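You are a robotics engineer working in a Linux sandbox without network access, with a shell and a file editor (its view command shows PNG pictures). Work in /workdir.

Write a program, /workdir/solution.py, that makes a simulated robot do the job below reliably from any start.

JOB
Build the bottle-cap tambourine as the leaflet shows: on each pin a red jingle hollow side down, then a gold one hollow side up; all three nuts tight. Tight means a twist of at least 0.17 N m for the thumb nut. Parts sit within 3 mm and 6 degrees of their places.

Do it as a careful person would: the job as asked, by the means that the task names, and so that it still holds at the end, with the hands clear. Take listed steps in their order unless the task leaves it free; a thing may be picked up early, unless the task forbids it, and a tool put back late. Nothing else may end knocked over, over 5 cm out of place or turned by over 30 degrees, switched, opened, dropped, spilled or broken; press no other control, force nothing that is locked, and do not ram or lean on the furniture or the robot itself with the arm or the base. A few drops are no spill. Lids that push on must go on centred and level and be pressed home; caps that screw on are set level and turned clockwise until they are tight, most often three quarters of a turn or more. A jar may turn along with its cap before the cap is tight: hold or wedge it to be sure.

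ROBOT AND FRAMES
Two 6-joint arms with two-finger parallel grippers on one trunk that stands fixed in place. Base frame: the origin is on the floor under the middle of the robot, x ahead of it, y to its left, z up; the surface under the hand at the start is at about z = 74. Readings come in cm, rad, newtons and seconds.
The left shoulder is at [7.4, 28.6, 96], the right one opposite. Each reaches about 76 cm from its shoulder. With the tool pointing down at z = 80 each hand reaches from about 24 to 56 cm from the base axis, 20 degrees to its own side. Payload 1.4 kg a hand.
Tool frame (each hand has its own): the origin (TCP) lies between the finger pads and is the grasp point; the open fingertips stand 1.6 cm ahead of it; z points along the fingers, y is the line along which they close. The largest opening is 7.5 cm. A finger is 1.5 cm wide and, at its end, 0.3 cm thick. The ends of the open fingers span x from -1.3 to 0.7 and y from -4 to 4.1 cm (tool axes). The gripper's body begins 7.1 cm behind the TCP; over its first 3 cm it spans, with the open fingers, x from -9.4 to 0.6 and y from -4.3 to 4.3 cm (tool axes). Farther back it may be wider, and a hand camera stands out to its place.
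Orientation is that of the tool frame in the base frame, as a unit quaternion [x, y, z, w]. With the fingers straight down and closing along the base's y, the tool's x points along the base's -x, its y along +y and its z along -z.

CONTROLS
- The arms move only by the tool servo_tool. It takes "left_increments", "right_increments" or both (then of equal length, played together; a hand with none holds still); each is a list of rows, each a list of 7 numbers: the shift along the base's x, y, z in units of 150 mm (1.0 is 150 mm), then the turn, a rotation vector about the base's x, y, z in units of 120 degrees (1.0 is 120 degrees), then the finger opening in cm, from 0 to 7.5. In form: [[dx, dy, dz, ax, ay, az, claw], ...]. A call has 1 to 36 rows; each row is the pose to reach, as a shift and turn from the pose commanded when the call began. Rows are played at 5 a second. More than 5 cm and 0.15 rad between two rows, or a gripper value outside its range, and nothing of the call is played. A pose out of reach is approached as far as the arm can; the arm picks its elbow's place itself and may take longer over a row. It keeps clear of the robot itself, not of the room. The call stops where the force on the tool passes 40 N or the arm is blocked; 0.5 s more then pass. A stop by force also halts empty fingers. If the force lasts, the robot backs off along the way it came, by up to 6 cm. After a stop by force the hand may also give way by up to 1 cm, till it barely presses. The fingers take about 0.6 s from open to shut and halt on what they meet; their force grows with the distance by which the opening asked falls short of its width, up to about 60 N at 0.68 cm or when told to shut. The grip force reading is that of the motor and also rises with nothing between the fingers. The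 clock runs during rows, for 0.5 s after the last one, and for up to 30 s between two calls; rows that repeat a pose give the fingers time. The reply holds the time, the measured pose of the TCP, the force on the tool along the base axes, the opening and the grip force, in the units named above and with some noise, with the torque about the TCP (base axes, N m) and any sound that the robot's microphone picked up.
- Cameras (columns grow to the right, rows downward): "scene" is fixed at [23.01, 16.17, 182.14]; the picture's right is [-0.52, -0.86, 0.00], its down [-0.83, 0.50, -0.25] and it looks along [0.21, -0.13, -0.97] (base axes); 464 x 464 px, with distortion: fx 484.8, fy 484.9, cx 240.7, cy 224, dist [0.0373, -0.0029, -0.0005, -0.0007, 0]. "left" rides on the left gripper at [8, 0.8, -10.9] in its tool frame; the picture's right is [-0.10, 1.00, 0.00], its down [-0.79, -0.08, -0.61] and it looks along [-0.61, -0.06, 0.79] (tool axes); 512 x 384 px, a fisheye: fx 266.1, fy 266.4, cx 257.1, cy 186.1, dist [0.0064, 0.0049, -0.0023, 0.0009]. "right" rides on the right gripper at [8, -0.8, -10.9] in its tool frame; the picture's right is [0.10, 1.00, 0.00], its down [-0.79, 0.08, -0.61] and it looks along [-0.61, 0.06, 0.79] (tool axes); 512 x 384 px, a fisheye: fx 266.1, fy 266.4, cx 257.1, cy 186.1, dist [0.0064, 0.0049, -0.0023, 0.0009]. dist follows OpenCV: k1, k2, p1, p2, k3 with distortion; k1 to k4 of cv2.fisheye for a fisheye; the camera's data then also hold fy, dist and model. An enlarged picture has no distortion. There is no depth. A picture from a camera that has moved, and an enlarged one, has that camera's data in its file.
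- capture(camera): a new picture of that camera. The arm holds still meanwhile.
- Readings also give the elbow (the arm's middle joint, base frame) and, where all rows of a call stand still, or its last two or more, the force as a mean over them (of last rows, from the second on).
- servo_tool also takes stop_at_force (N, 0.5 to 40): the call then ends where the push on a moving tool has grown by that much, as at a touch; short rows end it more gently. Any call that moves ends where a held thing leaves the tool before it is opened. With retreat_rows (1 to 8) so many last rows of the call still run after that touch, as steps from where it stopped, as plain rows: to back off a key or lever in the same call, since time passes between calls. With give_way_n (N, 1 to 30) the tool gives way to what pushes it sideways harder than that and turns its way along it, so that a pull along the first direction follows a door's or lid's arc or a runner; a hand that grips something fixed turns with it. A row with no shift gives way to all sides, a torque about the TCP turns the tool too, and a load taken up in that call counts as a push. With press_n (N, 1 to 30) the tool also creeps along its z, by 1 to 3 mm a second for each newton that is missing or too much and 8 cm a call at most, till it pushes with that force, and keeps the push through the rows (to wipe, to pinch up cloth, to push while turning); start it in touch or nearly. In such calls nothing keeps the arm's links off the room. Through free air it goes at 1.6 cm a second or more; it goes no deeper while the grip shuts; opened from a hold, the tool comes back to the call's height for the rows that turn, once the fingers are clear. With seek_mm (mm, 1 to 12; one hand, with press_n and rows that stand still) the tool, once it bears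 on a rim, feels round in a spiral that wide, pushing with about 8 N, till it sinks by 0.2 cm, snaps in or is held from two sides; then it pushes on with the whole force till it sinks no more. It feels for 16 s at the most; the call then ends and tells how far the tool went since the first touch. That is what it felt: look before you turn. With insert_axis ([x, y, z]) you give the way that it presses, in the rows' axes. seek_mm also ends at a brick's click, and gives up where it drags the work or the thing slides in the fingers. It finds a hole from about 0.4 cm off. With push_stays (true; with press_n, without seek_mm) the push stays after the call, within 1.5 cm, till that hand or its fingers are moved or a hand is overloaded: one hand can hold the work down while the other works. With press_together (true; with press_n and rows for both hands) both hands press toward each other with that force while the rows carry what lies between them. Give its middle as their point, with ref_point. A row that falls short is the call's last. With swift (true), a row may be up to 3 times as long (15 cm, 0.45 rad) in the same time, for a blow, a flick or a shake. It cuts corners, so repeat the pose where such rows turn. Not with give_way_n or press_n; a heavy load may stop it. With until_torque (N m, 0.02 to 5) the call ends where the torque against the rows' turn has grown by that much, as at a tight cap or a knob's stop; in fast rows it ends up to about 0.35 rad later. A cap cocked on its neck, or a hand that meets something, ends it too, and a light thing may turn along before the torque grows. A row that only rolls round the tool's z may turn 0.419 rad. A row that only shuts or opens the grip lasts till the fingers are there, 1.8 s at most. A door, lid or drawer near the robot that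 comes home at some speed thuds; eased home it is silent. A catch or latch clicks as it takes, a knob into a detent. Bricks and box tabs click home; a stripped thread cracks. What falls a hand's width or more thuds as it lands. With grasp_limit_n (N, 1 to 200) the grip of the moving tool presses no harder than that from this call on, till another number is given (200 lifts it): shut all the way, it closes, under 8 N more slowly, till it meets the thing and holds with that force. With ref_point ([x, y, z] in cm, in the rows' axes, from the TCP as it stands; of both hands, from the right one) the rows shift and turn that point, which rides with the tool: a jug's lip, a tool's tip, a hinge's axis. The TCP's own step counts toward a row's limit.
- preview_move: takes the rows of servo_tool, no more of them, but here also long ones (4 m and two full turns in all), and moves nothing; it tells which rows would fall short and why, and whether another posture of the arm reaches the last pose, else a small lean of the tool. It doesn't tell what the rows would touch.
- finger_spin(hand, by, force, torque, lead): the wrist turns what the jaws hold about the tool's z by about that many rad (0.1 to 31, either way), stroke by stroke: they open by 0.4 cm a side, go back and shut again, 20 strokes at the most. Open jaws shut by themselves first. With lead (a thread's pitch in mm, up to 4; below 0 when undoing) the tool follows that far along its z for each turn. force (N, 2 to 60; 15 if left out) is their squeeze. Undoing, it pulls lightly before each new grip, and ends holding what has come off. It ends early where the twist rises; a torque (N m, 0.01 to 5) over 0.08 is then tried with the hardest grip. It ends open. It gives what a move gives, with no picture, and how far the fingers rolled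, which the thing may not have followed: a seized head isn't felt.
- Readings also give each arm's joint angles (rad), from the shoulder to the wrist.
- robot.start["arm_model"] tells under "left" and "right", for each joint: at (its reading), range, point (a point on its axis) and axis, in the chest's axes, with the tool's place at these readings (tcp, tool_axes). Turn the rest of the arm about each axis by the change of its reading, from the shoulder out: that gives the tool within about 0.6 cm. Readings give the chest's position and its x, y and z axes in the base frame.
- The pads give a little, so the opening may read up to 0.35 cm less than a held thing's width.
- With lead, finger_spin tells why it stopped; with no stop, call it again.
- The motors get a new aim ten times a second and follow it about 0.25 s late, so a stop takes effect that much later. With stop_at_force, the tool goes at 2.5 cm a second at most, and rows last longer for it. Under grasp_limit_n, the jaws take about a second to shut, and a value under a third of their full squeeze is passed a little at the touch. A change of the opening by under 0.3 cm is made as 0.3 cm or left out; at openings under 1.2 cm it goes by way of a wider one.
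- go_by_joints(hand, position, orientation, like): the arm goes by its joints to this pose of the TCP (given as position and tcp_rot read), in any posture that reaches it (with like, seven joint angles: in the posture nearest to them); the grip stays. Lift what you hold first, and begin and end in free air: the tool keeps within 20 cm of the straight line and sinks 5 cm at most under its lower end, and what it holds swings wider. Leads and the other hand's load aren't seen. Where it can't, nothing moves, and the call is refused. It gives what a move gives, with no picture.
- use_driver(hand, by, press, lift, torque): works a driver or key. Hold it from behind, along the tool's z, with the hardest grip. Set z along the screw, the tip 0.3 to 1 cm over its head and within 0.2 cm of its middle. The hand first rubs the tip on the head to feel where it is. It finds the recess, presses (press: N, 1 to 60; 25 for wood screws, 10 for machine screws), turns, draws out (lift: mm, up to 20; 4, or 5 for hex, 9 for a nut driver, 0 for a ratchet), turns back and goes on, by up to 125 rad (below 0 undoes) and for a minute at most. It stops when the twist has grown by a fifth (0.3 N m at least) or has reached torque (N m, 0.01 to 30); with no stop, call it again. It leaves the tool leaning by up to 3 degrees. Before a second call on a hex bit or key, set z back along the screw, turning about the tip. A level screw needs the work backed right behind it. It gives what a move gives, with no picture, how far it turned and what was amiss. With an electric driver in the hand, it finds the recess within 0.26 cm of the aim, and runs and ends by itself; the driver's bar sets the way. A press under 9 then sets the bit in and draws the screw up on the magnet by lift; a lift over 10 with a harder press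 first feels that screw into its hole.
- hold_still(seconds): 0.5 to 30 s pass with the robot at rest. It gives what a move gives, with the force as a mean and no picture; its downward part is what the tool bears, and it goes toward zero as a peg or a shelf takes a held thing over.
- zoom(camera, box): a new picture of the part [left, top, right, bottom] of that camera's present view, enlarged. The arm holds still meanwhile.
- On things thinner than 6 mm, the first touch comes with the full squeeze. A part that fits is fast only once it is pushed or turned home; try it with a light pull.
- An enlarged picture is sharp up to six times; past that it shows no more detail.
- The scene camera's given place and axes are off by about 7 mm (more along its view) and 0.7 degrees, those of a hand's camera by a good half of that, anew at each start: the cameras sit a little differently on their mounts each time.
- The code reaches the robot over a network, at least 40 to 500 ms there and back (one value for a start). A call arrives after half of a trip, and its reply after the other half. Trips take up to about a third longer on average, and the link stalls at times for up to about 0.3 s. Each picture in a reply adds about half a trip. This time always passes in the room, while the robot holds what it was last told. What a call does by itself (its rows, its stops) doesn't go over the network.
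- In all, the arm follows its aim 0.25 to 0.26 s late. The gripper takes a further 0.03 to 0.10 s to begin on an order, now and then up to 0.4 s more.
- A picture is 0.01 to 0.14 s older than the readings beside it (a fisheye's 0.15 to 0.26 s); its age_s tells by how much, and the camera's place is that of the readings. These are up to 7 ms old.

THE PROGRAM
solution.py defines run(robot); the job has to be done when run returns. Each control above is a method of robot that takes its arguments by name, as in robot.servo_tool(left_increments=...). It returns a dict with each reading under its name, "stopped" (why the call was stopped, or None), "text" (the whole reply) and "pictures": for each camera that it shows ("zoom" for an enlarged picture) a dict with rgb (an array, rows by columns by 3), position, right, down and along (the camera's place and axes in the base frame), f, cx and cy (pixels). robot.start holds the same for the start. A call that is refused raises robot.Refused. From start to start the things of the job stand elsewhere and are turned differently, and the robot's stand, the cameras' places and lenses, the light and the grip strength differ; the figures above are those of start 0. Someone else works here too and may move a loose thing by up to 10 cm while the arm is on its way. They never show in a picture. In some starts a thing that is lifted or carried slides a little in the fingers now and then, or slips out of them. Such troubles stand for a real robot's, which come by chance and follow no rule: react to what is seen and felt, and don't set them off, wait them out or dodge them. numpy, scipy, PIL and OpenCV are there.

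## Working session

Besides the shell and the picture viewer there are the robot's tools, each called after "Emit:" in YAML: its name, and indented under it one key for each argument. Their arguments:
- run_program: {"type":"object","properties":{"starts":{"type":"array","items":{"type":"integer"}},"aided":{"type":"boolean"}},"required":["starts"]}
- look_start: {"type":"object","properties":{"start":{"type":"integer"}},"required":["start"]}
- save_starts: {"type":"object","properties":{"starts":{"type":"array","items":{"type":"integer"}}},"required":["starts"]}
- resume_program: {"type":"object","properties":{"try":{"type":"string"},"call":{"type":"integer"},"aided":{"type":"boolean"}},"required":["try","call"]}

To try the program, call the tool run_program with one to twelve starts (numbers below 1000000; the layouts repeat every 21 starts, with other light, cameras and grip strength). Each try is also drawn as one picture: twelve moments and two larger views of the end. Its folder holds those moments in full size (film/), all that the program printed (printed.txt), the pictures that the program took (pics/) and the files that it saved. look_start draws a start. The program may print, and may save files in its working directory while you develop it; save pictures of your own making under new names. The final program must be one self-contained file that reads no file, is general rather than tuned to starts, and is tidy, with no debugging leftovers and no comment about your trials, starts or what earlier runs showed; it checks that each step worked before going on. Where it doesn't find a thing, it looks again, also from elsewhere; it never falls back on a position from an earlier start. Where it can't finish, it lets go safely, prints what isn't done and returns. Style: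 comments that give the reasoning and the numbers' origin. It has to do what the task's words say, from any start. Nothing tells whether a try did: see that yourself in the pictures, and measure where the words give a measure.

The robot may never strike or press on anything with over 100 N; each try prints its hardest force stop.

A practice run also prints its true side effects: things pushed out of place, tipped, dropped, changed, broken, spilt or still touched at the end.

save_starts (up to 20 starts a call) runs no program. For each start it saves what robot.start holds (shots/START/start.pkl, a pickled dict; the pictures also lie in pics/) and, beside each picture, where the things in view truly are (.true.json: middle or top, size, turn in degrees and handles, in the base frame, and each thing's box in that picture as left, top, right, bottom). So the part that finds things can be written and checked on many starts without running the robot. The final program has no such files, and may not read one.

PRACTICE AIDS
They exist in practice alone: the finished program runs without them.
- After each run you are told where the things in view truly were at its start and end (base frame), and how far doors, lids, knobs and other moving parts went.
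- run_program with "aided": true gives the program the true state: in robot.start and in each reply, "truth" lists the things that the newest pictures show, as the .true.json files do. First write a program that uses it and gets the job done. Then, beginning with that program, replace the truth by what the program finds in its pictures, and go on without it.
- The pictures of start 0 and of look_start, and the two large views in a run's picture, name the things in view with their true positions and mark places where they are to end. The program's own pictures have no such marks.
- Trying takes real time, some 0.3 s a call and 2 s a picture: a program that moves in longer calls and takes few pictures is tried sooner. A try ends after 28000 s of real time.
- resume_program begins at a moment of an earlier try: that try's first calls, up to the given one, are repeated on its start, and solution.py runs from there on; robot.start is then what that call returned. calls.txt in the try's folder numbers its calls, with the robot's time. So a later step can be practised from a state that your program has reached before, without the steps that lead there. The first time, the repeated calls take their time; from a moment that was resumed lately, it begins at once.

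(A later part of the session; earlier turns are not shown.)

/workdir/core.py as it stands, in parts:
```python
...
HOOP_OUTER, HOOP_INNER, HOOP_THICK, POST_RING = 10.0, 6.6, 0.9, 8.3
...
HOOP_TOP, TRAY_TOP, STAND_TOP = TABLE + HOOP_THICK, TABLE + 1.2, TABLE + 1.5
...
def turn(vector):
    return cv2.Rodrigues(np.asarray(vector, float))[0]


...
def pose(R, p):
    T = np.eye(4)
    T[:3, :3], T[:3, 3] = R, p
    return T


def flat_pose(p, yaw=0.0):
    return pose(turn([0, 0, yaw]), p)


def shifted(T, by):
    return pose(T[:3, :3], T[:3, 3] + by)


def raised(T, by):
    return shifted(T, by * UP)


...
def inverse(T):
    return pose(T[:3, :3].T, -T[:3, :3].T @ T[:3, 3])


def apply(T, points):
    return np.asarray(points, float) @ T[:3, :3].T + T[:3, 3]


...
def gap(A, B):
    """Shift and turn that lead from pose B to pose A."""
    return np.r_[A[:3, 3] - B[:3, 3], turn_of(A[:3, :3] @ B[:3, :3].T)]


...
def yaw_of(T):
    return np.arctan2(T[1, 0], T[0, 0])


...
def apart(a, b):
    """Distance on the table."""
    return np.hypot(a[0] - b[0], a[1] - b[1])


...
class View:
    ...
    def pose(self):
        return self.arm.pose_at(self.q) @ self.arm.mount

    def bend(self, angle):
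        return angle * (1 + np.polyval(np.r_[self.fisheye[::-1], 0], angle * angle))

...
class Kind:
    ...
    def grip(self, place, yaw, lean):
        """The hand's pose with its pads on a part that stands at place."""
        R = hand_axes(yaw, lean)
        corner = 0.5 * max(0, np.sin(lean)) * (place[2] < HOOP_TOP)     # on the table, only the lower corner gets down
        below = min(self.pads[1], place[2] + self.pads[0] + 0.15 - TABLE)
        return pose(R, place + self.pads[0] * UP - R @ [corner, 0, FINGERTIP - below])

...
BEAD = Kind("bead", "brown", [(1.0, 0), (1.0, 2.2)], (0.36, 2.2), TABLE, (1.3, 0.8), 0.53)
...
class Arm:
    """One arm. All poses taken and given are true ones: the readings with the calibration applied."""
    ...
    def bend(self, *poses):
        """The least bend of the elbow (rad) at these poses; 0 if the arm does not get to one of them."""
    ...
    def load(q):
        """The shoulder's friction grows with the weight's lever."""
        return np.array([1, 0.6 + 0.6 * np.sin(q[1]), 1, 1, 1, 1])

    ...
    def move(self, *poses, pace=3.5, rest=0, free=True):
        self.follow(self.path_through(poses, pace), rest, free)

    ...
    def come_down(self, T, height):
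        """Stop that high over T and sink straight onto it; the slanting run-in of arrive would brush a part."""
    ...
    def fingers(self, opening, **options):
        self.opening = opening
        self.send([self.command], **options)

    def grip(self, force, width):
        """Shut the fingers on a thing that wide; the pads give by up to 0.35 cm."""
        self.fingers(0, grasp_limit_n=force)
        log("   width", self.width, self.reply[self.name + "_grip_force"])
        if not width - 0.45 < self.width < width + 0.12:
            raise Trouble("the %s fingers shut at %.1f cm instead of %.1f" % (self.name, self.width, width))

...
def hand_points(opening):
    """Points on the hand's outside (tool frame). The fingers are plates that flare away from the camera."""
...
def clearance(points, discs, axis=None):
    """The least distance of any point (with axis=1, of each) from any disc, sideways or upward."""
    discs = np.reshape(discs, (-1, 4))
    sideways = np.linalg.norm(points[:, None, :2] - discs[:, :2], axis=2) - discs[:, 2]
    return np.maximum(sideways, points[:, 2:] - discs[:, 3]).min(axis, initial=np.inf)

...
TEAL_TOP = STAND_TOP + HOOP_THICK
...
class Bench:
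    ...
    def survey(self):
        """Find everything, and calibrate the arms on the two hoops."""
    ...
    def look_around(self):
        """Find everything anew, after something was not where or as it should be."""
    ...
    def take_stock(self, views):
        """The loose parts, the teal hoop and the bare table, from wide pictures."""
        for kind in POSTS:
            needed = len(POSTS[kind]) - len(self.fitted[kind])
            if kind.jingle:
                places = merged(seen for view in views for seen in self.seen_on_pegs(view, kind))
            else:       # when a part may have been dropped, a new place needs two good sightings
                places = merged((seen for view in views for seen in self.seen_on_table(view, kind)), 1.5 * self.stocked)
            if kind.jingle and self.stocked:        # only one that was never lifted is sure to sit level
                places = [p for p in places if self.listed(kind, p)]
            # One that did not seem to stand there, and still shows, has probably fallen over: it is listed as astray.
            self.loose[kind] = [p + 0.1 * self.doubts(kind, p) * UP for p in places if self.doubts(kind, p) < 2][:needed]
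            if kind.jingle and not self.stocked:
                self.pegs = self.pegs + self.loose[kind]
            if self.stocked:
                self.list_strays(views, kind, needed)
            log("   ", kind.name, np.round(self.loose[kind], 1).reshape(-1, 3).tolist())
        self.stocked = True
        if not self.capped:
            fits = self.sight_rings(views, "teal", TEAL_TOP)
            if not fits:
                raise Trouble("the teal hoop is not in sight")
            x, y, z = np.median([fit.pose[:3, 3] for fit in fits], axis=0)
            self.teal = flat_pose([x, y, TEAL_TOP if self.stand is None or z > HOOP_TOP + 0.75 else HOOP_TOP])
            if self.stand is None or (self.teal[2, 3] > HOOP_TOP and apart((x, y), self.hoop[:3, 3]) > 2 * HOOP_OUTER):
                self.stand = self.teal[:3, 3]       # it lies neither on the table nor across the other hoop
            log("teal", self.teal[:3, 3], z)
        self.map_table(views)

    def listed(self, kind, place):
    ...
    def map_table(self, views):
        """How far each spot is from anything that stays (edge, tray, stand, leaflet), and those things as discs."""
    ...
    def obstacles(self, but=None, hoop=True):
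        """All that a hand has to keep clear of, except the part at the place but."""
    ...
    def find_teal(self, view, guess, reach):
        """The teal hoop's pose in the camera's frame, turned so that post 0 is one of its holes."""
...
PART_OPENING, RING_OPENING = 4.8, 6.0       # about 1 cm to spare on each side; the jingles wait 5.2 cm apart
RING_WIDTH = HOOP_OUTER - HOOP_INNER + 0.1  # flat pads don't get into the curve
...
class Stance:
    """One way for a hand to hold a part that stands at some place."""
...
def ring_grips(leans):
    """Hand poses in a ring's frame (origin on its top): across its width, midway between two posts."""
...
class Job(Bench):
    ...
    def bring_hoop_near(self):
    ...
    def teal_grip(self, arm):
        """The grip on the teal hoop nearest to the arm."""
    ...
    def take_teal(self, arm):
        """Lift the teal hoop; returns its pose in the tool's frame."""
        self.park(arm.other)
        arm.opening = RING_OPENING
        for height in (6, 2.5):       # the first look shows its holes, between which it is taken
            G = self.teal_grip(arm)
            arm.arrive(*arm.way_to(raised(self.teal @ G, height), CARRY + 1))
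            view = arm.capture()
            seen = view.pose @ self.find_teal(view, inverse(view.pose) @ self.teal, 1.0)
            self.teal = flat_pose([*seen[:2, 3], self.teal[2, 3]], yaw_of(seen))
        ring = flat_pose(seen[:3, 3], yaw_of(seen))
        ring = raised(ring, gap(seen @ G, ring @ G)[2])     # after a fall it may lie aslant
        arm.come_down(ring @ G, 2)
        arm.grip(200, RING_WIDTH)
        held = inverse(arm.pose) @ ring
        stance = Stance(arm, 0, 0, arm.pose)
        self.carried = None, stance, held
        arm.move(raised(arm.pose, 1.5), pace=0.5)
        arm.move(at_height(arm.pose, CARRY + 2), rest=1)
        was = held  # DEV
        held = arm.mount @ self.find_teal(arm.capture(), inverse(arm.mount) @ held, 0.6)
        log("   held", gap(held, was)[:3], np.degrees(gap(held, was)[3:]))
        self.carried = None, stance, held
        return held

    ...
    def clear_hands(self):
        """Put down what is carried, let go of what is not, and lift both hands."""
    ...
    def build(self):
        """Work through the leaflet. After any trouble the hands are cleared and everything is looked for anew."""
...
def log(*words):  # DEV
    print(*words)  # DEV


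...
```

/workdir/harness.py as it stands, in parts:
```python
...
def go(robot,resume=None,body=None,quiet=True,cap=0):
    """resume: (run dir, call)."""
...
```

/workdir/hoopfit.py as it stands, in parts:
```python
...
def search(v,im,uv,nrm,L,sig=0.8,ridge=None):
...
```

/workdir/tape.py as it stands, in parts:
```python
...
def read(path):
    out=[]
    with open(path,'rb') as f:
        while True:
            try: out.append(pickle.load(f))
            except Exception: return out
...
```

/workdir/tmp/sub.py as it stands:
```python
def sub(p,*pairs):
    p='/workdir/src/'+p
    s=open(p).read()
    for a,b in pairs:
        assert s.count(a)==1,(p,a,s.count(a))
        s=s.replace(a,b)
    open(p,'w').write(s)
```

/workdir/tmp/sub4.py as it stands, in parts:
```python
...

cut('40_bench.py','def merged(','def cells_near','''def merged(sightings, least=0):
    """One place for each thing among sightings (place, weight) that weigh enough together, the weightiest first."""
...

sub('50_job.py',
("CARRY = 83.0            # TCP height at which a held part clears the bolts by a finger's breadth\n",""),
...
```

```bash
cd /workdir/tmp; cat > e.py <<'EOF'
from sub import sub
sub('40_bench.py',
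('''            x, y, z = np.median([fit.pose[:3, 3] for fit in fits], axis=0)
            self.teal = flat_pose([x, y, TEAL_TOP if self.stand is None or z > HOOP_TOP + 0.75 else HOOP_TOP])
            if self.stand is None or (self.teal[2, 3] > HOOP_TOP and apart((x, y), self.hoop[:3, 3]) > 2 * HOOP_OUTER):
                self.stand = self.teal[:3, 3]       # it lies neither on the table nor across the other hoop
            log("teal", self.teal[:3, 3], z)
        self.map_table(views)
''','''            middle = np.median([fit.pose[:3, 3] for fit in fits], axis=0)
            self.place_teal(pose(max(fits, key=lambda fit: fit.share).pose[:3, :3], middle))
            if self.stand is None or self.teal[2, 3] == TEAL_TOP:
                self.stand = np.r_[middle[:2], TEAL_TOP]
            log("teal", self.teal[:3, 3], middle[2], self.teal[:3, 2])
        self.map_table(views)

    def place_teal(self, seen):
        """Note where the teal hoop lies: level on its stand or the table, or else, after a fall, just as it was seen."""
        z = min((TEAL_TOP, HOOP_TOP), key=lambda z: abs(z - seen[2, 3]))
        level = seen[2, 2] > np.cos(0.05) and seen[2, 3] < z + 1        # the fits are good to 0.01 rad and 0.5 cm
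        self.teal = flat_pose([*seen[:2, 3], z], yaw_of(seen)) if level else seen
'''))
sub('50_job.py',
('''            self.teal = flat_pose([*seen[:2, 3], self.teal[2, 3]], yaw_of(seen))
        ring = flat_pose(seen[:3, 3], yaw_of(seen))
        ring = raised(ring, gap(seen @ G, ring @ G)[2])     # after a fall it may lie aslant
''','''            self.place_teal(seen)
        ring = raised(self.teal, gap(seen @ G, self.teal @ G)[2])
'''))
EOF
python3 e.py; cd ..; ./build.sh; sed -n '/def teal_grip/,/def fit_teal/p' src/50_job.py
cat > tmp/teal_t.py <<'EOF'
import sys; sys.path.insert(0,'/workdir')
import harness, core, numpy as np
from core import *
core.log=lambda *w:None
Arm.has_room=lambda s,*p:True
for s in ('150','208','212','214'):
    job,out=harness.load('tmp/teal_%s.pkl'%s,None); arm=job.left
    iw=[i for i,o in enumerate(out) if o[0]=='wide']
    for i in iw:
        w=out[i][1]; mid=np.median([p[:3,3] for p,_ in w],axis=0)
        job.place_teal(pose(max(w,key=lambda x:x[1])[0][:3,:3],mid))
        print(s,'teal',job.teal[:3,3],job.teal[:3,2],'yaw %.2f'%yaw_of(job.teal))
        for o in out[i+1:i+3]:
            if o[0]!='view': break
            try:
                G=job.teal_grip(arm) if i==iw[-1] else None
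                v=o[1]; seen=v.pose@job.find_teal(v,inverse(v.pose)@job.teal,1.0); job.place_teal(seen)
                print('   seen',seen[:3,3],seen[:3,2],'->',job.teal[2,3], '' if G is None else ('grip',(job.teal@G)[:3,3],(job.teal@G)[:3,2],'%.2f'%arm.bend(job.teal@G)))
            except Trouble as t: print('   ',t)
EOF
./py tmp/teal_t.py
```

```text
    def teal_grip(self, arm):
        """The grip on the teal hoop nearest to the arm."""
        hand, discs = hand_points(RING_OPENING), self.obstacles(self.teal)
        for _, G in sorted(ring_grips((0, 0.2, 0.4)), key=lambda g: (g[0], apart((self.teal @ g[1])[:3, 3], arm.base))):
            T = self.teal @ G
            if (arm.bend(T, raised(T, 8)) > 0.4 and clearance(apply(T, hand), discs) > 0
                    and (not near_trunk(T) or arm.has_room(raised(T, 8), T))):
                return G
        raise Trouble("no hand can take the teal hoop")

    def take_teal(self, arm):
        """Lift the teal hoop; returns its pose in the tool's frame."""
        self.park(arm.other)
        arm.opening = RING_OPENING
        for height in (6, 2.5):       # the first look shows its holes, between which it is taken
            G = self.teal_grip(arm)
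            arm.arrive(*arm.way_to(raised(self.teal @ G, height), CARRY + 1))
            view = arm.capture()
            seen = view.pose @ self.find_teal(view, inverse(view.pose) @ self.teal, 1.0)
            self.place_teal(seen)
        ring = raised(self.teal, gap(seen @ G, self.teal @ G)[2])
        arm.come_down(ring @ G, 2)
        arm.grip(200, RING_WIDTH)
        held = inverse(arm.pose) @ ring
        stance = Stance(arm, 0, 0, arm.pose)
        self.carried = None, stance, held
        arm.move(raised(arm.pose, 1.5), pace=0.5)
        arm.move(at_height(arm.pose, CARRY + 2), rest=1)
        was = held  # DEV
        held = arm.mount @ self.find_teal(arm.capture(), inverse(arm.mount) @ held, 0.6)
        log("   held", gap(held, was)[:3], np.degrees(gap(held, was)[3:]))
        self.carried = None, stance, held
        return held

    def shelve_teal(self):
        """Lay the held teal hoop on its stand, where it is level and hides nothing; failing that, where it was taken."""
        _, stance, held = self.carried
        arm, clear = stance.arm, apart(self.stand, self.hoop[:3, 3]) > 2 * HOOP_OUTER
        poses = (flat_pose(self.stand, k * np.pi / 8) @ inverse(held) for k in range(16))
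        T = min((T for T in poses if clear and T[0, 3] > NEAR and arm.bend(T, at_height(T, CARRY + 2)) > 0.4),
                key=lambda T: np.linalg.norm(gap(T, arm.pose)[3:]), default=stance.pose)
        log("shelve", self.stand, T[:3, 3], T is stance.pose, np.degrees(gap(T, arm.pose)[3:]))
        arm.move(*arm.way_to(raised(T, 1.5), CARRY + 2))
        arm.move(T, pace=0.5, free=False)
        arm.fingers(RING_OPENING)

    def fit_teal(self):
150 teal [45.28 33.53 76.4 ] [0. 0. 1.] yaw 0.00
   seen [45.27 33.6  76.49] [0. 0. 1.] -> 76.4 
   seen [45.23 33.63 76.5 ] [0. 0. 1.] -> 76.4 
150 teal [39.88 14.82 76.81] [0.18 0.04 0.98] yaw -0.01
   seen [39.92 14.95 77.07] [0.18 0.04 0.98] -> 77.07097982679106 ('grip', array([32.38, 17.86, 79.17]), array([-0.18, -0.04, -0.98]), '2.03')
   seen [39.88 14.92 77.07] [0.18 0.04 0.98] -> 77.06987813362733 ('grip', array([32.35, 17.82, 79.18]), array([-0.18, -0.04, -0.98]), '2.03')
208 teal [51.22 36.6  76.4 ] [0. 0. 1.] yaw 0.00
   seen [51.2  36.71 76.41] [ 0.01 -0.    1.  ] -> 76.4 
   seen [51.26 36.64 76.4 ] [ 0.01 -0.    1.  ] -> 76.4 
208 teal [46.04  8.19 75.4 ] [0.01 0.06 1.  ] yaw -0.00
   seen [46.09  8.22 75.69] [0.01 0.07 1.  ] -> 75.69436514931522 ('grip', array([37.9 ,  9.61, 76.5 ]), array([-0.01, -0.07, -1.  ]), '1.76')
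   seen [46.07  8.21 75.69] [0.01 0.07 1.  ] -> 75.69438498944511 ('grip', array([37.88,  9.6 , 76.52]), array([-0.01, -0.07, -1.  ]), '1.75')
212 teal [51.52 27.16 76.4 ] [0. 0. 1.] yaw 0.00
   seen [51.62 27.21 76.29] [ 0. -0.  1.] -> 76.4 
   seen [51.57 27.28 76.32] [0.01 0.   1.  ] -> 76.4 
212 teal [46.81 11.68 77.36] [-0.24  0.05  0.97] yaw 0.01
   seen [46.87 11.68 77.45] [-0.23  0.05  0.97] -> 77.44738288389038 ('grip', array([39.33, 15.07, 76.3 ]), array([ 0.23, -0.05, -0.97]), '2.17')
   seen [46.87 11.68 77.4 ] [-0.23  0.05  0.97] -> 77.40069712024494 ('grip', array([39.34, 15.07, 76.25]), array([ 0.23, -0.05, -0.97]), '2.17')
214 teal [51.93 36.93 76.4 ] [0. 0. 1.] yaw 0.00
   seen [51.77 37.02 76.32] [ 0.01 -0.    1.  ] -> 76.4 
   seen [51.8  36.78 76.22] [ 0.01 -0.    1.  ] -> 76.4 
214 teal [43.84 15.8  77.88] [0.19 0.25 0.95] yaw -0.04
   seen [43.8  15.99 77.98] [0.19 0.26 0.95] -> 77.9792393193926 ('grip', array([37.48, 21.42, 78.59]), array([-0.19, -0.26, -0.95]), '1.78')
   seen [43.73 15.79 77.93] [0.19 0.26 0.95] -> 77.92842996420991 ('grip', array([37.43, 21.23, 78.56]), array([-0.19, -0.26, -0.95]), '1.78')
```

```bash
cd /workdir; cat > solution.py <<'EOF'
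import sys; sys.path.insert(0,'/workdir')
import harness, core, json, numpy as np, traceback
from core import *
def body(job):
    rng=np.random.default_rng(int(abs(job.left.read[0,3])*1000))
    job.survey(); job.bring_hoop_near()
    arm=job.left; held=job.take_teal(arm)
    c=job.hoop[:3,3]; now=(arm.pose@held)[:3,3]
    d=rng.uniform(10,14)
    if d<13: d=[4,7,17,20][int(d*1000)%4]
    to=c+(now-c)*d/apart(now,c)
    arm.move(shifted(arm.pose,(to-now)*[1,1,0]),rest=1)
    core.log('DROP at',d,to,'hoop',c,np.degrees(yaw_of(job.hoop)))
    arm.fingers(RING_OPENING); job.carried=None
    job.clear_hands(); job.look_around()
    whole=Job.steps_left
    Job.steps_left=lambda self:[x for x in whole(self) if 'teal' in x[0]]
    core.MOST_TROUBLES=1
    job.build()
def run(robot):
    harness.go(robot,body=body,cap=13)
EOF
```

```text
(no output)
```

Emit:
run_program:
  starts: [212,214,208,209,210,211]

```text
start 212: the program ran to its end; ended at 321 s after 130 calls; force stops 0; side effects: none; picture: runs/042_start212/film.png
truly, at the start (base frame, cm): pinned hoop middle [47.2, 4.2, 76.6], turned -81.0 degrees; teal hoop middle [49.8, 28.9, 75.9], turned -91.0 degrees; red jingle middle [48.5, -14.8, 76.5], turned -88.0 degrees; gold jingle middle [54.1, -14.6, 77.0], turned -88.0 degrees; gold jingle middle [54.3, -19.8, 77.0], turned -65.0 degrees; red jingle middle [48.9, -25.2, 76.5], turned -42.0 degrees; gold jingle middle [54.5, -25.0, 77.0], turned -42.0 degrees; red jingle middle [49.1, -30.4, 76.5], turned -19.0 degrees; gold jingle middle [54.7, -30.2, 77.0], turned -19.0 degrees; red jingle middle [49.3, -35.6, 76.5], turned 4.0 degrees; gold jingle middle [54.9, -35.4, 77.0], turned 4.0 degrees; spacer bead middle [34.3,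 26.6, 75.1], turned 158.0 degrees; spacer bead middle [47.6, 43.1, 75.1], turned 81.0 degrees; spacer bead middle [31.4, -3.7, 75.1], turned -160.0 degrees; thumb nut middle [68.5, -33.6, 74.4], turned -40.0 degrees; thumb nut middle [52.1, -48.6, 74.4], turned 83.0 degrees
truly, at the end (base frame, cm): pinned hoop middle [44.2, -0.8, 76.6], turned -80.0 degrees; teal hoop middle [44.2, -0.8, 75.3], turned -125.0 degrees; red jingle middle [48.5, -14.8, 76.5], turned -88.0 degrees; gold jingle middle [54.1, -14.6, 77.0], turned -88.0 degrees; red jingle middle [48.7, -20.0, 76.5], turned -65.0 degrees; gold jingle middle [54.3, -19.8, 77.0], turned -65.0 degrees; red jingle middle [48.9, -25.2, 76.5], turned -42.0 degrees; gold jingle middle [54.5, -25.0, 77.0], turned -42.0 degrees; red jingle middle [49.1, -30.4, 76.5], turned -19.0 degrees; gold jingle middle [54.7, -30.2, 77.0], turned -19.0 degrees; red jingle middle [49.3, -35.6, 76.5], turned 4.0 degrees; gold jingle middle [54.9, -35.4, 77.0], turned 4.0 degrees; spacer bead middle [34.3, 26.6, 75.1], turned 158.0 degrees; spacer bead middle [47.6, 43.1, 75.1], turned 81.0 degrees; spacer bead middle [31.4, -3.7, 75.1], turned -160.0 degrees; thumb nut middle [68.5, -33.6, 74.4], turned -40.0 degrees
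The tambourine is built, with all three nuts tight.

start 214: the program ran to its end; ended at 300 s after 142 calls; force stops 0; side effects: none; picture: runs/042_start214/film.png
truly, at the start (base frame, cm): pinned hoop middle [48.1, 12.4, 76.6], turned 8.0 degrees; teal hoop middle [50.9, 38.2, 75.9], turned -105.0 degrees; red jingle middle [46.5, -12.5, 76.5], turned -83.0 degrees; gold jingle middle [52.1, -11.9, 77.0], turned -83.0 degrees; red jingle middle [47.1, -17.7, 76.5], turned -60.0 degrees; gold jingle middle [52.7, -17.0, 77.0], turned -60.0 degrees; red jingle middle [47.7, -22.9, 76.5], turned -37.0 degrees; gold jingle middle [53.3, -22.2, 77.0], turned -37.0 degrees; red jingle middle [48.3, -28.0, 76.5], turned -14.0 degrees; gold jingle middle [53.9, -27.4, 77.0], turned -14.0 degrees; red jingle middle [48.9, -33.2, 76.5], turned 9.0 degrees; gold jingle middle [54.5, -32.5, 77.0], turned 9.0 degrees; spacer bead middle [27.8, 33.4, 75.1], turned -11.0 degrees; spacer bead middle [32.9, 22.7, 75.1], turned 77.0 degrees; spacer bead middle [32.9, 0.6, 75.1], turned 95.0 degrees; thumb nut middle [47.5, -44.4, 74.4], turned 165.0 degrees
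truly, at the end (base frame, cm): pinned hoop middle [39.9, 3.3, 76.6], turned 8.0 degrees; teal hoop middle [39.8, 3.3, 75.3], turned -127.0 degrees; red jingle middle [46.5, -12.5, 76.5], turned -83.0 degrees; gold jingle middle [52.1, -11.9, 77.0], turned -83.0 degrees; red jingle middle [47.1, -17.7, 76.5], turned -60.0 degrees; gold jingle middle [52.7, -17.0, 77.0], turned -60.0 degrees; red jingle middle [47.7, -22.9, 76.5], turned -37.0 degrees; gold jingle middle [53.3, -22.2, 77.0], turned -37.0 degrees; red jingle middle [48.3, -28.0, 76.5], turned -14.0 degrees; gold jingle middle [53.9, -27.4, 77.0], turned -14.0 degrees; red jingle middle [48.9, -33.2, 76.5], turned 9.0 degrees; gold jingle middle [54.5, -32.5, 77.0], turned 9.0 degrees; spacer bead middle [27.8, 33.4, 75.1], turned -11.0 degrees; spacer bead middle [32.9, 22.7, 75.1], turned 77.0 degrees; spacer bead middle [30.1, -9.4, 75.1], turned 88.0 degrees; thumb nut middle [47.5, -44.4, 74.4], turned 165.0 degrees
The tambourine is built, with all three nuts tight.

start 208: the program ran to its end; ended at 294 s after 129 calls; force stops 0; side effects: none; picture: runs/042_start208/film.png
truly, at the start (base frame, cm): pinned hoop middle [51.5, 3.1, 76.6], turned -66.0 degrees; teal hoop middle [50.8, 37.3, 75.9], turned -74.0 degrees; red jingle middle [47.8, -17.5, 76.5], turned -87.0 degrees; gold jingle middle [53.4, -17.2, 77.0], turned -87.0 degrees; red jingle middle [48.1, -22.7, 76.5], turned -64.0 degrees; gold jingle middle [53.7, -22.4, 77.0], turned -64.0 degrees; red jingle middle [48.4, -27.9, 76.5], turned -41.0 degrees; gold jingle middle [54.0, -27.6, 77.0], turned -41.0 degrees; red jingle middle [48.7, -33.1, 76.5], turned -18.0 degrees; gold jingle middle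 [54.2, -32.8, 77.0], turned -18.0 degrees; red jingle middle [48.9, -38.2, 76.5], turned 5.0 degrees; gold jingle middle [54.5, -37.9, 77.0], turned 5.0 degrees; spacer bead middle [44.3, 21.5, 75.1], turned 157.0 degrees; spacer bead middle [34.9, 42.8, 75.1], turned 137.0 degrees; spacer bead middle [29.0, 20.0, 75.1], turned -7.0 degrees; thumb nut middle [68.3, -30.4, 74.4], turned 30.0 degrees
truly, at the end (base frame, cm): pinned hoop middle [45.3, -2.9, 76.6], turned -64.0 degrees; teal hoop middle [45.1, -2.8, 75.3], turned -109.0 degrees; red jingle middle [47.8, -17.5, 76.5], turned -87.0 degrees; gold jingle middle [53.4, -17.2, 77.0], turned -87.0 degrees; red jingle middle [48.1, -22.7, 76.5], turned -64.0 degrees; gold jingle middle [53.7, -22.4, 77.0], turned -64.0 degrees; red jingle middle [48.4, -27.9, 76.5], turned -41.0 degrees; gold jingle middle [54.0, -27.6, 77.0], turned -41.0 degrees; red jingle middle [48.7, -33.1, 76.5], turned -18.0 degrees; gold jingle middle [54.2, -32.8, 77.0], turned -18.0 degrees; red jingle middle [48.9, -38.2, 76.5], turned 5.0 degrees; gold jingle middle [54.5, -37.9, 77.0], turned 5.0 degrees; spacer bead middle [44.3, 21.5, 75.1], turned 157.0 degrees; spacer bead middle [34.9, 42.8, 75.1], turned 137.0 degrees; spacer bead middle [29.0, 20.0, 75.1], turned -7.0 degrees; thumb nut middle [68.3, -30.4, 74.4], turned 30.0 degrees
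The tambourine is built, with all three nuts tight.

start 209: the program ran to its end; ended at 317 s after 130 calls; force stops 0; side effects: none; picture: runs/042_start209/film.png
truly, at the start (base frame, cm): pinned hoop middle [47.0, 5.5, 76.6], turned -85.0 degrees; teal hoop middle [47.1, 33.9, 75.9], turned -103.0 degrees; red jingle middle [52.3, -11.4, 76.5], turned -86.0 degrees; gold jingle middle [57.9, -10.9, 77.0], turned -86.0 degrees; red jingle middle [52.7, -16.5, 76.5], turned -63.0 degrees; gold jingle middle [58.3, -16.1, 77.0], turned -63.0 degrees; red jingle middle [53.1, -21.7, 76.5], turned -40.0 degrees; gold jingle middle [58.7, -21.3, 77.0], turned -40.0 degrees; red jingle middle [53.5, -26.9, 76.5], turned -17.0 degrees; gold jingle middle [59.1, -26.5, 77.0], turned -17.0 degrees; red jingle middle [53.9, -32.1, 76.5], turned 6.0 degrees; gold jingle middle [59.5, -31.7, 77.0], turned 6.0 degrees; spacer bead middle [33.5, 10.5, 75.1], turned 175.0 degrees; spacer bead middle [31.2, 53.8, 75.1], turned -74.0 degrees; spacer bead middle [29.2, 43.9, 75.1], turned 24.0 degrees; thumb nut middle [30.4, -30.8, 74.4], turned 147.0 degrees
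truly, at the end (base frame, cm): pinned hoop middle [42.0, 0.5, 76.6], turned -84.0 degrees; teal hoop middle [41.9, 0.6, 75.3], turned -129.0 degrees; red jingle middle [52.3, -11.4, 76.5], turned -86.0 degrees; gold jingle middle [57.9, -10.9, 77.0], turned -86.0 degrees; red jingle middle [52.7, -16.5, 76.5], turned -63.0 degrees; gold jingle middle [58.3, -16.1, 77.0], turned -63.0 degrees; red jingle middle [53.1, -21.7, 76.5], turned -40.0 degrees; gold jingle middle [58.7, -21.3, 77.0], turned -40.0 degrees; red jingle middle [53.5, -26.9, 76.5], turned -17.0 degrees; gold jingle middle [59.1, -26.5, 77.0], turned -17.0 degrees; red jingle middle [53.9, -32.1, 76.5], turned 6.0 degrees; gold jingle middle [59.5, -31.7, 77.0], turned 6.0 degrees; spacer bead middle [33.5, 10.7, 75.1], turned 177.0 degrees; spacer bead middle [31.2, 53.8, 75.1], turned -74.0 degrees; spacer bead middle [29.2, 43.9, 75.1], turned 24.0 degrees; thumb nut middle [30.4, -30.8, 74.4], turned 147.0 degrees
The tambourine is built, with all three nuts tight.

start 210: the program ran to its end; ended at 358 s after 153 calls; force stops 0; side effects: none; picture: runs/042_start210/film.png
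truly, at the start (base frame, cm): pinned hoop middle [52.3, 3.3, 76.6], turned -12.0 degrees; teal hoop middle [54.9, 36.7, 75.9], turned -49.0 degrees; red jingle middle [45.5, -17.6, 76.5], turned -87.0 degrees; gold jingle middle [51.1, -17.3, 77.0], turned -87.0 degrees; red jingle middle [45.8, -22.8, 76.5], turned -64.0 degrees; gold jingle middle [51.4, -22.5, 77.0], turned -64.0 degrees; red jingle middle [46.1, -27.9, 76.5], turned -41.0 degrees; gold jingle middle [51.6, -27.7, 77.0], turned -41.0 degrees; red jingle middle [46.3, -33.1, 76.5], turned -18.0 degrees; gold jingle middle [51.9, -32.9, 77.0], turned -18.0 degrees; red jingle middle [46.6, -38.3, 76.5], turned 5.0 degrees; gold jingle middle [52.2, -38.1, 77.0], turned 5.0 degrees; spacer bead middle [38.1, 19.0, 75.1], turned 92.0 degrees; spacer bead middle [33.8, 28.8, 75.1], turned -78.0 degrees; spacer bead middle [29.4, 42.8, 75.1], turned 142.0 degrees; thumb nut middle [59.9, -28.4, 74.4], turned -130.0 degrees
truly, at the end (base frame, cm): pinned hoop middle [45.5, -3.1, 76.6], turned -11.0 degrees; teal hoop middle [46.6, 2.6, 75.3], turned -38.0 degrees; red jingle middle [45.5, -17.6, 76.5], turned -87.0 degrees; gold jingle middle [51.1, -17.3, 77.0], turned -87.0 degrees; red jingle middle [45.8, -22.8, 76.5], turned -64.0 degrees; gold jingle middle [51.4, -22.5, 77.0], turned -64.0 degrees; red jingle middle [46.1, -27.9, 76.5], turned -41.0 degrees; gold jingle middle [51.6, -27.7, 77.0], turned -41.0 degrees; red jingle middle [46.3, -33.1, 76.5], turned -18.0 degrees; gold jingle middle [51.9, -32.9, 77.0], turned -18.0 degrees; red jingle middle [46.6, -38.3, 76.5], turned 5.0 degrees; gold jingle middle [52.2, -38.1, 77.0], turned 5.0 degrees; spacer bead middle [38.1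, 19.0, 75.1], turned 92.0 degrees; spacer bead middle [33.8, 28.8, 75.1], turned -78.0 degrees; spacer bead middle [29.4, 42.8, 75.1], turned 142.0 degrees; thumb nut middle [59.9, -28.4, 74.4], turned -130.0 degrees
Trouble: the left fingers shut at 3.6 cm instead of 3.5
Trouble: the left fingers shut at 3.7 cm instead of 3.5
Not done: the teal hoop

start 211: the program ran to its end; ended at 274 s after 124 calls; force stops 0; side effects: none; picture: runs/042_start211/film.png
truly, at the start (base frame, cm): pinned hoop middle [49.0, -9.1, 76.6], turned 162.0 degrees; teal hoop middle [48.3, 18.7, 75.9], turned -93.0 degrees; red jingle middle [44.1, -32.4, 76.5], turned -69.0 degrees; gold jingle middle [49.3, -30.4, 77.0], turned -69.0 degrees; red jingle middle [46.0, -37.2, 76.5], turned -46.0 degrees; gold jingle middle [51.2, -35.2, 77.0], turned -46.0 degrees; red jingle middle [47.9, -42.1, 76.5], turned -23.0 degrees; gold jingle middle [53.1, -40.1, 77.0], turned -23.0 degrees; red jingle middle [49.7, -46.9, 76.5], turned 0.0 degrees; gold jingle middle [55.0, -44.9, 77.0], turned 0.0 degrees; red jingle middle [51.6, -51.8, 76.5], turned 23.0 degrees; gold jingle middle [56.8, -49.8, 77.0], turned 23.0 degrees; spacer bead middle [31.2, 0.9, 75.1], turned 96.0 degrees; spacer bead middle [26.9, 12.0, 75.1], turned 9.0 degrees; spacer bead middle [29.1, 20.1, 75.1], turned -130.0 degrees; thumb nut middle [25.4, -14.3, 74.4], turned 102.0 degrees
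truly, at the end (base frame, cm): pinned hoop middle [46.6, -6.7, 76.6], turned 162.0 degrees; teal hoop middle [46.6, -6.7, 75.3], turned -108.0 degrees; red jingle middle [44.1, -32.4, 76.5], turned -69.0 degrees; gold jingle middle [49.3, -30.4, 77.0], turned -69.0 degrees; red jingle middle [46.0, -37.2, 76.5], turned -46.0 degrees; gold jingle middle [51.2, -35.2, 77.0], turned -46.0 degrees; red jingle middle [47.9, -42.1, 76.5], turned -23.0 degrees; gold jingle middle [53.1, -40.1, 77.0], turned -23.0 degrees; red jingle middle [49.7, -46.9, 76.5], turned 0.0 degrees; gold jingle middle [55.0, -44.9, 77.0], turned 0.0 degrees; red jingle middle [51.6, -51.8, 76.5], turned 23.0 degrees; gold jingle middle [56.8, -49.8, 77.0], turned 23.0 degrees; spacer bead middle [31.2, 0.9, 75.1], turned 96.0 degrees; spacer bead middle [26.9, 12.0, 75.1], turned 9.0 degrees; spacer bead middle [29.1, 20.1, 75.1], turned -130.0 degrees; thumb nut middle [25.4, -14.3, 74.4], turned 102.0 degrees
The tambourine is built, with all three nuts tight.
```

```bash
cd /workdir; cp tmp/final_v2.py solution.py; for s in 212 214 208 209 210 211; do echo == $s; sed -n '/DROP/,$p' runs/042_start$s/log.txt | grep "DROP\|TROUBLE\|\] teal \[\|held\|down\|grip off\|width" | cut -c1-150 | head -9; done
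cd tmp; cat > e.py <<'EOF'
from sub import sub
sub('50_job.py',
('''        """The grip on the teal hoop nearest to the arm."""
        hand, discs = hand_points(RING_OPENING), self.obstacles(self.teal)
        for _, G in sorted(ring_grips((0, 0.2, 0.4)), key=lambda g: (g[0], apart((self.teal @ g[1])[:3, 3], arm.base))):
''','''        """The grip on the teal hoop nearest to the arm; where a try has failed, a neighbouring one gets its turn."""
        hand = np.vstack([hand_points(opening) for opening in np.linspace(RING_WIDTH, RING_OPENING, 3)])
        discs = self.obstacles(self.teal)

        def rank(choice):
            lean, at = choice[0], (self.teal @ choice[1])[:3, 3]
            return lean, apart(at, arm.base) + 3 * sum(apart(at, old.pose[:3, 3]) < 3 for old in self.tried)

        for _, G in sorted(ring_grips((0, 0.2, 0.4)), key=rank):
'''),
('''        arm.come_down(ring @ G, 2)
        arm.grip(200, RING_WIDTH)
        held = inverse(arm.pose) @ ring
        stance = Stance(arm, 0, 0, arm.pose)
''','''        stance = Stance(arm, 0, 0, ring @ G)
        self.tried.append(stance)
        arm.come_down(stance.pose, 2)
        arm.grip(200, RING_WIDTH)
        held = inverse(arm.pose) @ ring
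'''))
EOF
python3 e.py; cd ..; ./build.sh; ./py tmp/teal_t.py | grep grip | cut -c60-200
cat > tmp/teal_n.py <<'EOF'
import sys; sys.path.insert(0,'/workdir')
import harness, core, glob, numpy as np
from core import *
core.log=lambda *w:None
Arm.has_room=lambda s,*p:True
n=0
def old(self,arm):
    hand, discs = hand_points(RING_OPENING), self.obstacles(self.teal)
    for _, G in sorted(ring_grips((0, 0.2, 0.4)), key=lambda g: (g[0], apart((self.teal @ g[1])[:3, 3], arm.base))):
        T = self.teal @ G
        if arm.bend(T, raised(T, 8)) > 0.4 and clearance(apply(T, hand), discs) > 0: return G
for d in sorted(glob.glob('runs/0[34]*_start*'))[::-1]:
    cks=sorted(glob.glob(d+'/ck_[0-9]*.pkl'),key=lambda f:int(f.split('_')[-1][:-4]))
    if not cks or '042' in d or '041' in d: continue
    try: job=harness.load(cks[0],None)
    except Exception as e: continue
    if job.capped or job.teal is None: continue
    job.tried=[]; job.loose[BEAD]=[]; same=0
    for a in np.arange(4)*np.pi/16:
        job.teal=flat_pose(job.teal[:3,3],a); same+=np.allclose(old(job,job.left),job.teal_grip(job.left))
    print(d[5:],same,end='; ',flush=True); n+=1
    if n>=16: break
EOF
./py tmp/teal_n.py
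```

```text
== 212
[66] DROP at 13.883769572323512 [47.51 11.19 78.86] hoop [44.9  -2.45 74.9 ] -127.1519857278914
[101] teal [46.59 10.93 77.45] 77.45475483198868 [-0.24  0.05  0.97]
[108]    grip off [-0.08  0.11 -0.03]
[109]    width 3.43 53.5
[112]    held [ 0.31 -0.18  0.04] [ 0.03 -0.07 -1.66]
[124]    down [-1.27 -1.32 -1.23] [-1.28 -1.32 -1.24] [0.3, -0.2, -1.1]
== 214
[78] DROP at 13.932743499278555 [44.07 15.31 78.19] hoop [39.85  2.03 74.9 ] -38.15861607530886
[113] teal [43.82 16.01 77.83] 77.83075343277493 [0.19 0.24 0.95]
[120]    grip off [-0.07  0.04 -0.04]
[121]    width 3.44 55.6
[124]    held [ 0.14  0.11 -0.02] [0.01 0.1  1.56]
[136]    down [-1.47 -1.32 -1.37] [-1.48 -1.3  -1.38] [-1.5, 0.4, -0.3]
== 208
[66] DROP at 20 [47.69 16.33 79.22] hoop [45.26 -3.52 74.9 ] -109.38414277542036
[100] teal [47.15 16.4  75.67] 75.6651653415355 [ 0.   -0.08  1.  ]
[108]    grip off [-0.21  0.04 -0.13]
[109]    grip off [ 0.   -0.04 -0.06]
[110]    width 3.46 59.5
[113]    held [ 0.17 -0.08  0.  ] [-0.23  0.09 -1.14]
[123]    down [-1.55 -1.38 -1.34] [-1.58 -1.35 -1.36] [2.2, -2.7, -0.3]
== 209
[65] DROP at 4 [42.55  5.22 75.91] hoop [42.12  1.24 74.9 ] -128.23803570107376
[100] teal [41.84  5.83 78.58] 78.57629011909073 [-0.11  0.12  0.99]
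[108]    grip off [-0.1   0.1   0.02]
[109]    width 3.44 49.9
[112]    held [ 0.26  0.11 -0.03] [-0.22  0.02  2.2 ]
[124]    down [-1.41 -1.4  -1.34] [-1.41 -1.41 -1.34] [-1.1, -0.3, 0.0]
== 210
[64] DROP at 4 [45.77  0.23 75.73] hoop [44.89 -3.67 74.9 ] -57.123878061851826
[99] teal [45.8   0.03 77.38] 77.38187692478262 [0.05 0.26 0.96]
[106]    grip off [ 0.01 -0.03  0.09]
[107]    width 3.65 60.5
[107] TROUBLE ['the teal hoop'] the left fingers shut at 3.6 cm instead of 3.5 
[142] teal [46.2   0.87 76.71] 76.70832192530766 [-0.04  0.2   0.98]
[149]    grip off [-0.05  0.02  0.06]
[150]    width 3.68 59.4
[150] TROUBLE ['the teal hoop'] the left fingers shut at 3.7 cm instead of 3.5 
== 211
[65] DROP at 7 [46.15  0.8  77.25] hoop [46.27 -6.2  74.9 ] 117.6620131009273
[99] teal [45.17  1.17 78.36] 78.35672963149433 [-0.12  0.25  0.96]
[106]    grip off [-0.08  0.11 -0.08]
[107]    width 3.46 56.1
[110]    held [ 0.12 -0.19  0.  ] [-0.12  0.19 -0.42]
[118]    down [-1.25 -1.39 -1.43] [-1.24 -1.4  -1.41] [-2.3, 1.8, 0.0]
679106 ('grip', array([32.38, 17.86, 79.17]), array([-0.18, -0.04, -0.98]), '2.03')
362733 ('grip', array([32.35, 17.82, 79.18]), array([-0.18, -0.04, -0.98]), '2.03')
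931522 ('grip', array([37.9 ,  9.61, 76.5 ]), array([-0.01, -0.07, -1.  ]), '1.76')
944511 ('grip', array([37.88,  9.6 , 76.52]), array([-0.01, -0.07, -1.  ]), '1.75')
288389038 ('grip', array([39.33, 15.07, 76.3 ]), array([ 0.23, -0.05, -0.97]), '2.17')
712024494 ('grip', array([39.34, 15.07, 76.25]), array([ 0.23, -0.05, -0.97]), '2.17')
93926 ('grip', array([37.48, 21.42, 78.59]), array([-0.19, -0.26, -0.95]), '1.78')
420991 ('grip', array([37.43, 21.23, 78.56]), array([-0.19, -0.26, -0.95]), '1.78')
040_start213 4; 040_start212 4; 040_start208 4; 040_start158 4; 038_start215 4; 038_start214 4; 038_start213 4; 038_start212 4; 037_start211 4; 037_start210 4; 037_start209 4; 037_start208 4; 033_start206 4; 033_start205 4; 033_start203 4; 033_start202 4; 
```

```bash
cd /workdir; python3 final.py /workdir/solution.py && cp solution.py tmp/final_v3.py && rm -rf tmp/src_v3 && cp -r src tmp/src_v3; diff tmp/final_v2.py solution.py; awk 'length>130' solution.py | wc -l; ./py -c "import solution; print('ok')" 2>&1 | tail -1
```

```text
undefined set()
unused set()
unused attrs set()
2102 lines; longest 125 over 125: 0
1010a1011,1015
> def off_wall(place, centre):
>     """How far a place is from the nearer wall, outer or inner, of a hoop with this centre."""
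>     return abs(apart(place, centre) - POST_RING) - (HOOP_OUTER - POST_RING)
> 
> 
1169,1171c1174,1177
<             x, y, z = np.median([fit.pose[:3, 3] for fit in fits], axis=0)
<             self.teal = flat_pose([x, y, TEAL_TOP if self.stand is None or z > HOOP_TOP + 0.75 else HOOP_TOP])
<             self.stand = self.teal[:3, 3] if self.teal[2, 3] > HOOP_TOP else self.stand
---
>             middle = np.median([fit.pose[:3, 3] for fit in fits], axis=0)
>             self.place_teal(pose(max(fits, key=lambda fit: fit.share).pose[:3, :3], middle))
>             if self.stand is None or self.teal[2, 3] == TEAL_TOP:
>                 self.stand = np.r_[middle[:2], TEAL_TOP]
1173a1180,1185
>     def place_teal(self, seen):
>         """Note where the teal hoop lies: level on its stand or the table, or else, after a fall, just as it was seen."""
>         z = min((TEAL_TOP, HOOP_TOP), key=lambda z: abs(z - seen[2, 3]))
>         level = seen[2, 2] > np.cos(0.05) and seen[2, 3] < z + 1        # the fits are good to 0.01 rad and 0.5 cm
>         self.teal = flat_pose([*seen[:2, 3], z], yaw_of(seen)) if level else seen
> 
1239a1252
>         bare |= cells_near([self.hoop[:3, 3]], HOOP_OUTER)      # near the table's edge the hoop leaves a bay in top
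1401c1414
< MOST_ATTEMPTS, MOST_TROUBLES = 70, 8        # at the job's 21 steps in all, and troubles in a row
---
> MOST_ATTEMPTS, MOST_TROUBLES = 70, 12       # at the job's 21 steps in all, and troubles in a row
1636a1650
>             self.ruled_out.append((NUT, place))
1690a1705
>         self.make_room(kind, place)
1723,1724c1738,1744
<     def work_place(self):
<         """Where the hoop should lie: the right hand serves all posts, and the left brings the teal hoop.
---
>     def too_far(self, centre):
>         """By how much a hoop there is too far for the right hand to serve all posts and the left to bring the teal hoop."""
>         return max(0, apart(centre, self.right.base) - 47) + max(0, apart(centre, self.left.base) - 54)
> 
>     def passable(self, way):
>         """Whether the hoop's centre can go this way without its rim meeting anything that stays."""
>         return self.room_at(way).min() > min(HOOP_OUTER + 1, self.room_at(way[0])[0] - 0.3)
1726,1727c1746,1747
<         Returns that place and the loose parts that stand in the way there.
<         """
---
>     def work_place(self):
>         """Where the hoop should lie, and the loose parts that stand in the way there."""
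1729d1748
<         need = min(HOOP_OUTER + 1, self.room_at(here)[0] - 0.3)
1733,1735c1752,1753
<             far = max(0, apart(goal, self.right.base) - 47) + max(0, apart(goal, self.left.base) - 54)
<             cost = far + 0.1 * apart(goal, here) + 2 * (goal is not here)
<             if cost < best[0] and self.room_at(way).min() > need:
---
>             cost = self.too_far(goal) + 0.1 * apart(goal, here) + 2 * (goal is not here)
>             if cost < best[0] and self.passable(way):
1751a1770,1789
>     def make_room(self, kind, place):
>         """Slide the hoop off a part that its wall hides or keeps the fingers from; their flare takes up to 5 cm."""
>         here, parts = self.hoop[:3, 3], [place] + [p for _, p in self.on_table()]
>         if off_wall(place, here) < 0:       # it lies on the hoop
>             return
>         if off_wall(place, here) > 2.5 and self.stances(kind, place) and not self.doubts(kind, place):
>             return
> 
>         def merit(goal):
>             return min(off_wall(place, goal), 5) - 0.2 * self.too_far(goal) - 0.05 * apart(goal, here)
> 
>         def clear(way):
>             pushes = any(off_wall(p, w) < min(2.5, off_wall(p, here) - 0.2) for p in parts for w in way)
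>             return not pushes and self.passable(way) and way[-1, 0] > min(NEAR + POST_RING, here[0])
> 
>         goals = [here + length * heading(k * np.pi / 8) for length in (2, 3.5, 5, 7) for k in range(16)]
>         goal = max((goal for goal in goals if clear(np.linspace(here, goal, 8))), key=merit, default=here)
>         if merit(goal) > merit(here) + 1:
>             self.slide_hoop(flat_pose(goal, yaw_of(self.hoop)), 1.0, np.pi)
> 
1802,1804c1840,1848
<         """The grip on the teal hoop nearest to the arm."""
<         hand, discs = hand_points(RING_OPENING), self.obstacles(self.teal)
<         for _, G in sorted(ring_grips((0, 0.2, 0.4)), key=lambda g: (g[0], apart((self.teal @ g[1])[:3, 3], arm.base))):
---
>         """The grip on the teal hoop nearest to the arm; where a try has failed, a neighbouring one gets its turn."""
>         hand = np.vstack([hand_points(opening) for opening in np.linspace(RING_WIDTH, RING_OPENING, 3)])
>         discs = self.obstacles(self.teal)
> 
>         def rank(choice):
>             lean, at = choice[0], (self.teal @ choice[1])[:3, 3]
>             return lean, apart(at, arm.base) + 3 * sum(apart(at, old.pose[:3, 3]) < 3 for old in self.tried)
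> 
>         for _, G in sorted(ring_grips((0, 0.2, 0.4)), key=rank):
1820,1823c1864,1868
<             self.teal = flat_pose([*seen[:2, 3], self.teal[2, 3]], yaw_of(seen))
<         ring = flat_pose(seen[:3, 3], yaw_of(seen))
<         ring = raised(ring, gap(seen @ G, ring @ G)[2])     # after a fall it may lie aslant
<         arm.come_down(ring @ G, 2)
---
>             self.place_teal(seen)
>         ring = raised(self.teal, gap(seen @ G, self.teal @ G)[2])
>         stance = Stance(arm, 0, 0, ring @ G)
>         self.tried.append(stance)
>         arm.come_down(stance.pose, 2)
1826c1871
<         self.carried = None, Stance(arm, 0, 0, arm.pose), held
---
>         self.carried = None, stance, held
1829a1875
>         self.carried = None, stance, held
1831a1878,1888
>     def shelve_teal(self):
>         """Lay the held teal hoop on its stand, where it is level and hides nothing; failing that, where it was taken."""
>         _, stance, held = self.carried
>         arm, clear = stance.arm, apart(self.stand, self.hoop[:3, 3]) > 2 * HOOP_OUTER
>         poses = (flat_pose(self.stand, k * np.pi / 8) @ inverse(held) for k in range(16))
>         T = min((T for T in poses if clear and T[0, 3] > NEAR and arm.bend(T, at_height(T, CARRY + 2)) > 0.4),
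>                 key=lambda T: np.linalg.norm(gap(T, arm.pose)[3:]), default=stance.pose)
>         arm.move(*arm.way_to(raised(T, 1.5), CARRY + 2))
>         arm.move(T, pace=0.5, free=False)
>         arm.fingers(RING_OPENING)
> 
1996c2053
<         """Set a carried part on the table, or the teal hoop where it was taken."""
---
>         """Set what is carried down in a free place."""
2001,2003c2058
<             arm.move(*arm.way_to(raised(stance.pose, 1.5), CARRY + 2))
<             arm.move(stance.pose, pace=0.5, free=False)
<             return arm.fingers(RING_OPENING)
---
>             return self.shelve_teal()
0
ok
```

```bash
cd /workdir; python3 - <<'EOF'
import glob,re,numpy as np
out=[]
for f in glob.glob('runs/0[234]*_start*/log.txt'):
    if '041_' in f or '042_' in f: continue
    L=open(f).read().split('\n')
    for i,l in enumerate(L):
        if '] teal t' in l:
            for m in L[i+1:i+3]:
                g=re.search(r'   teal \[([^\]]*)\]',m)
                if g: out.append((np.linalg.norm([float(x) for x in g.group(1).split()]),f[5:18],g.group(1)))
out.sort(reverse=True); print(len(out)); [print('%.2f'%a,b,c) for a,b,c in out[:10]]
EOF
```

```text
84
0.49 030_start117/ -0.44 -0.08  0.2 
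0.45 030_start120/ -0.01 -0.44  0.07
0.44 030_start117/ -0.03 -0.37  0.24
0.40 028_start113/ -0.04 -0.39  0.09
0.37 030_start121/ -0.24 -0.16  0.23
0.34 030_start121/  0.01 -0.17  0.29
0.33 030_start120/ -0.01 -0.22  0.25
0.32 026_start33/l -0.08 -0.28  0.14
0.30 028_start115/ -0.11 -0.27 -0.05
0.30 026_start33/l -0.21 -0.17  0.12
```

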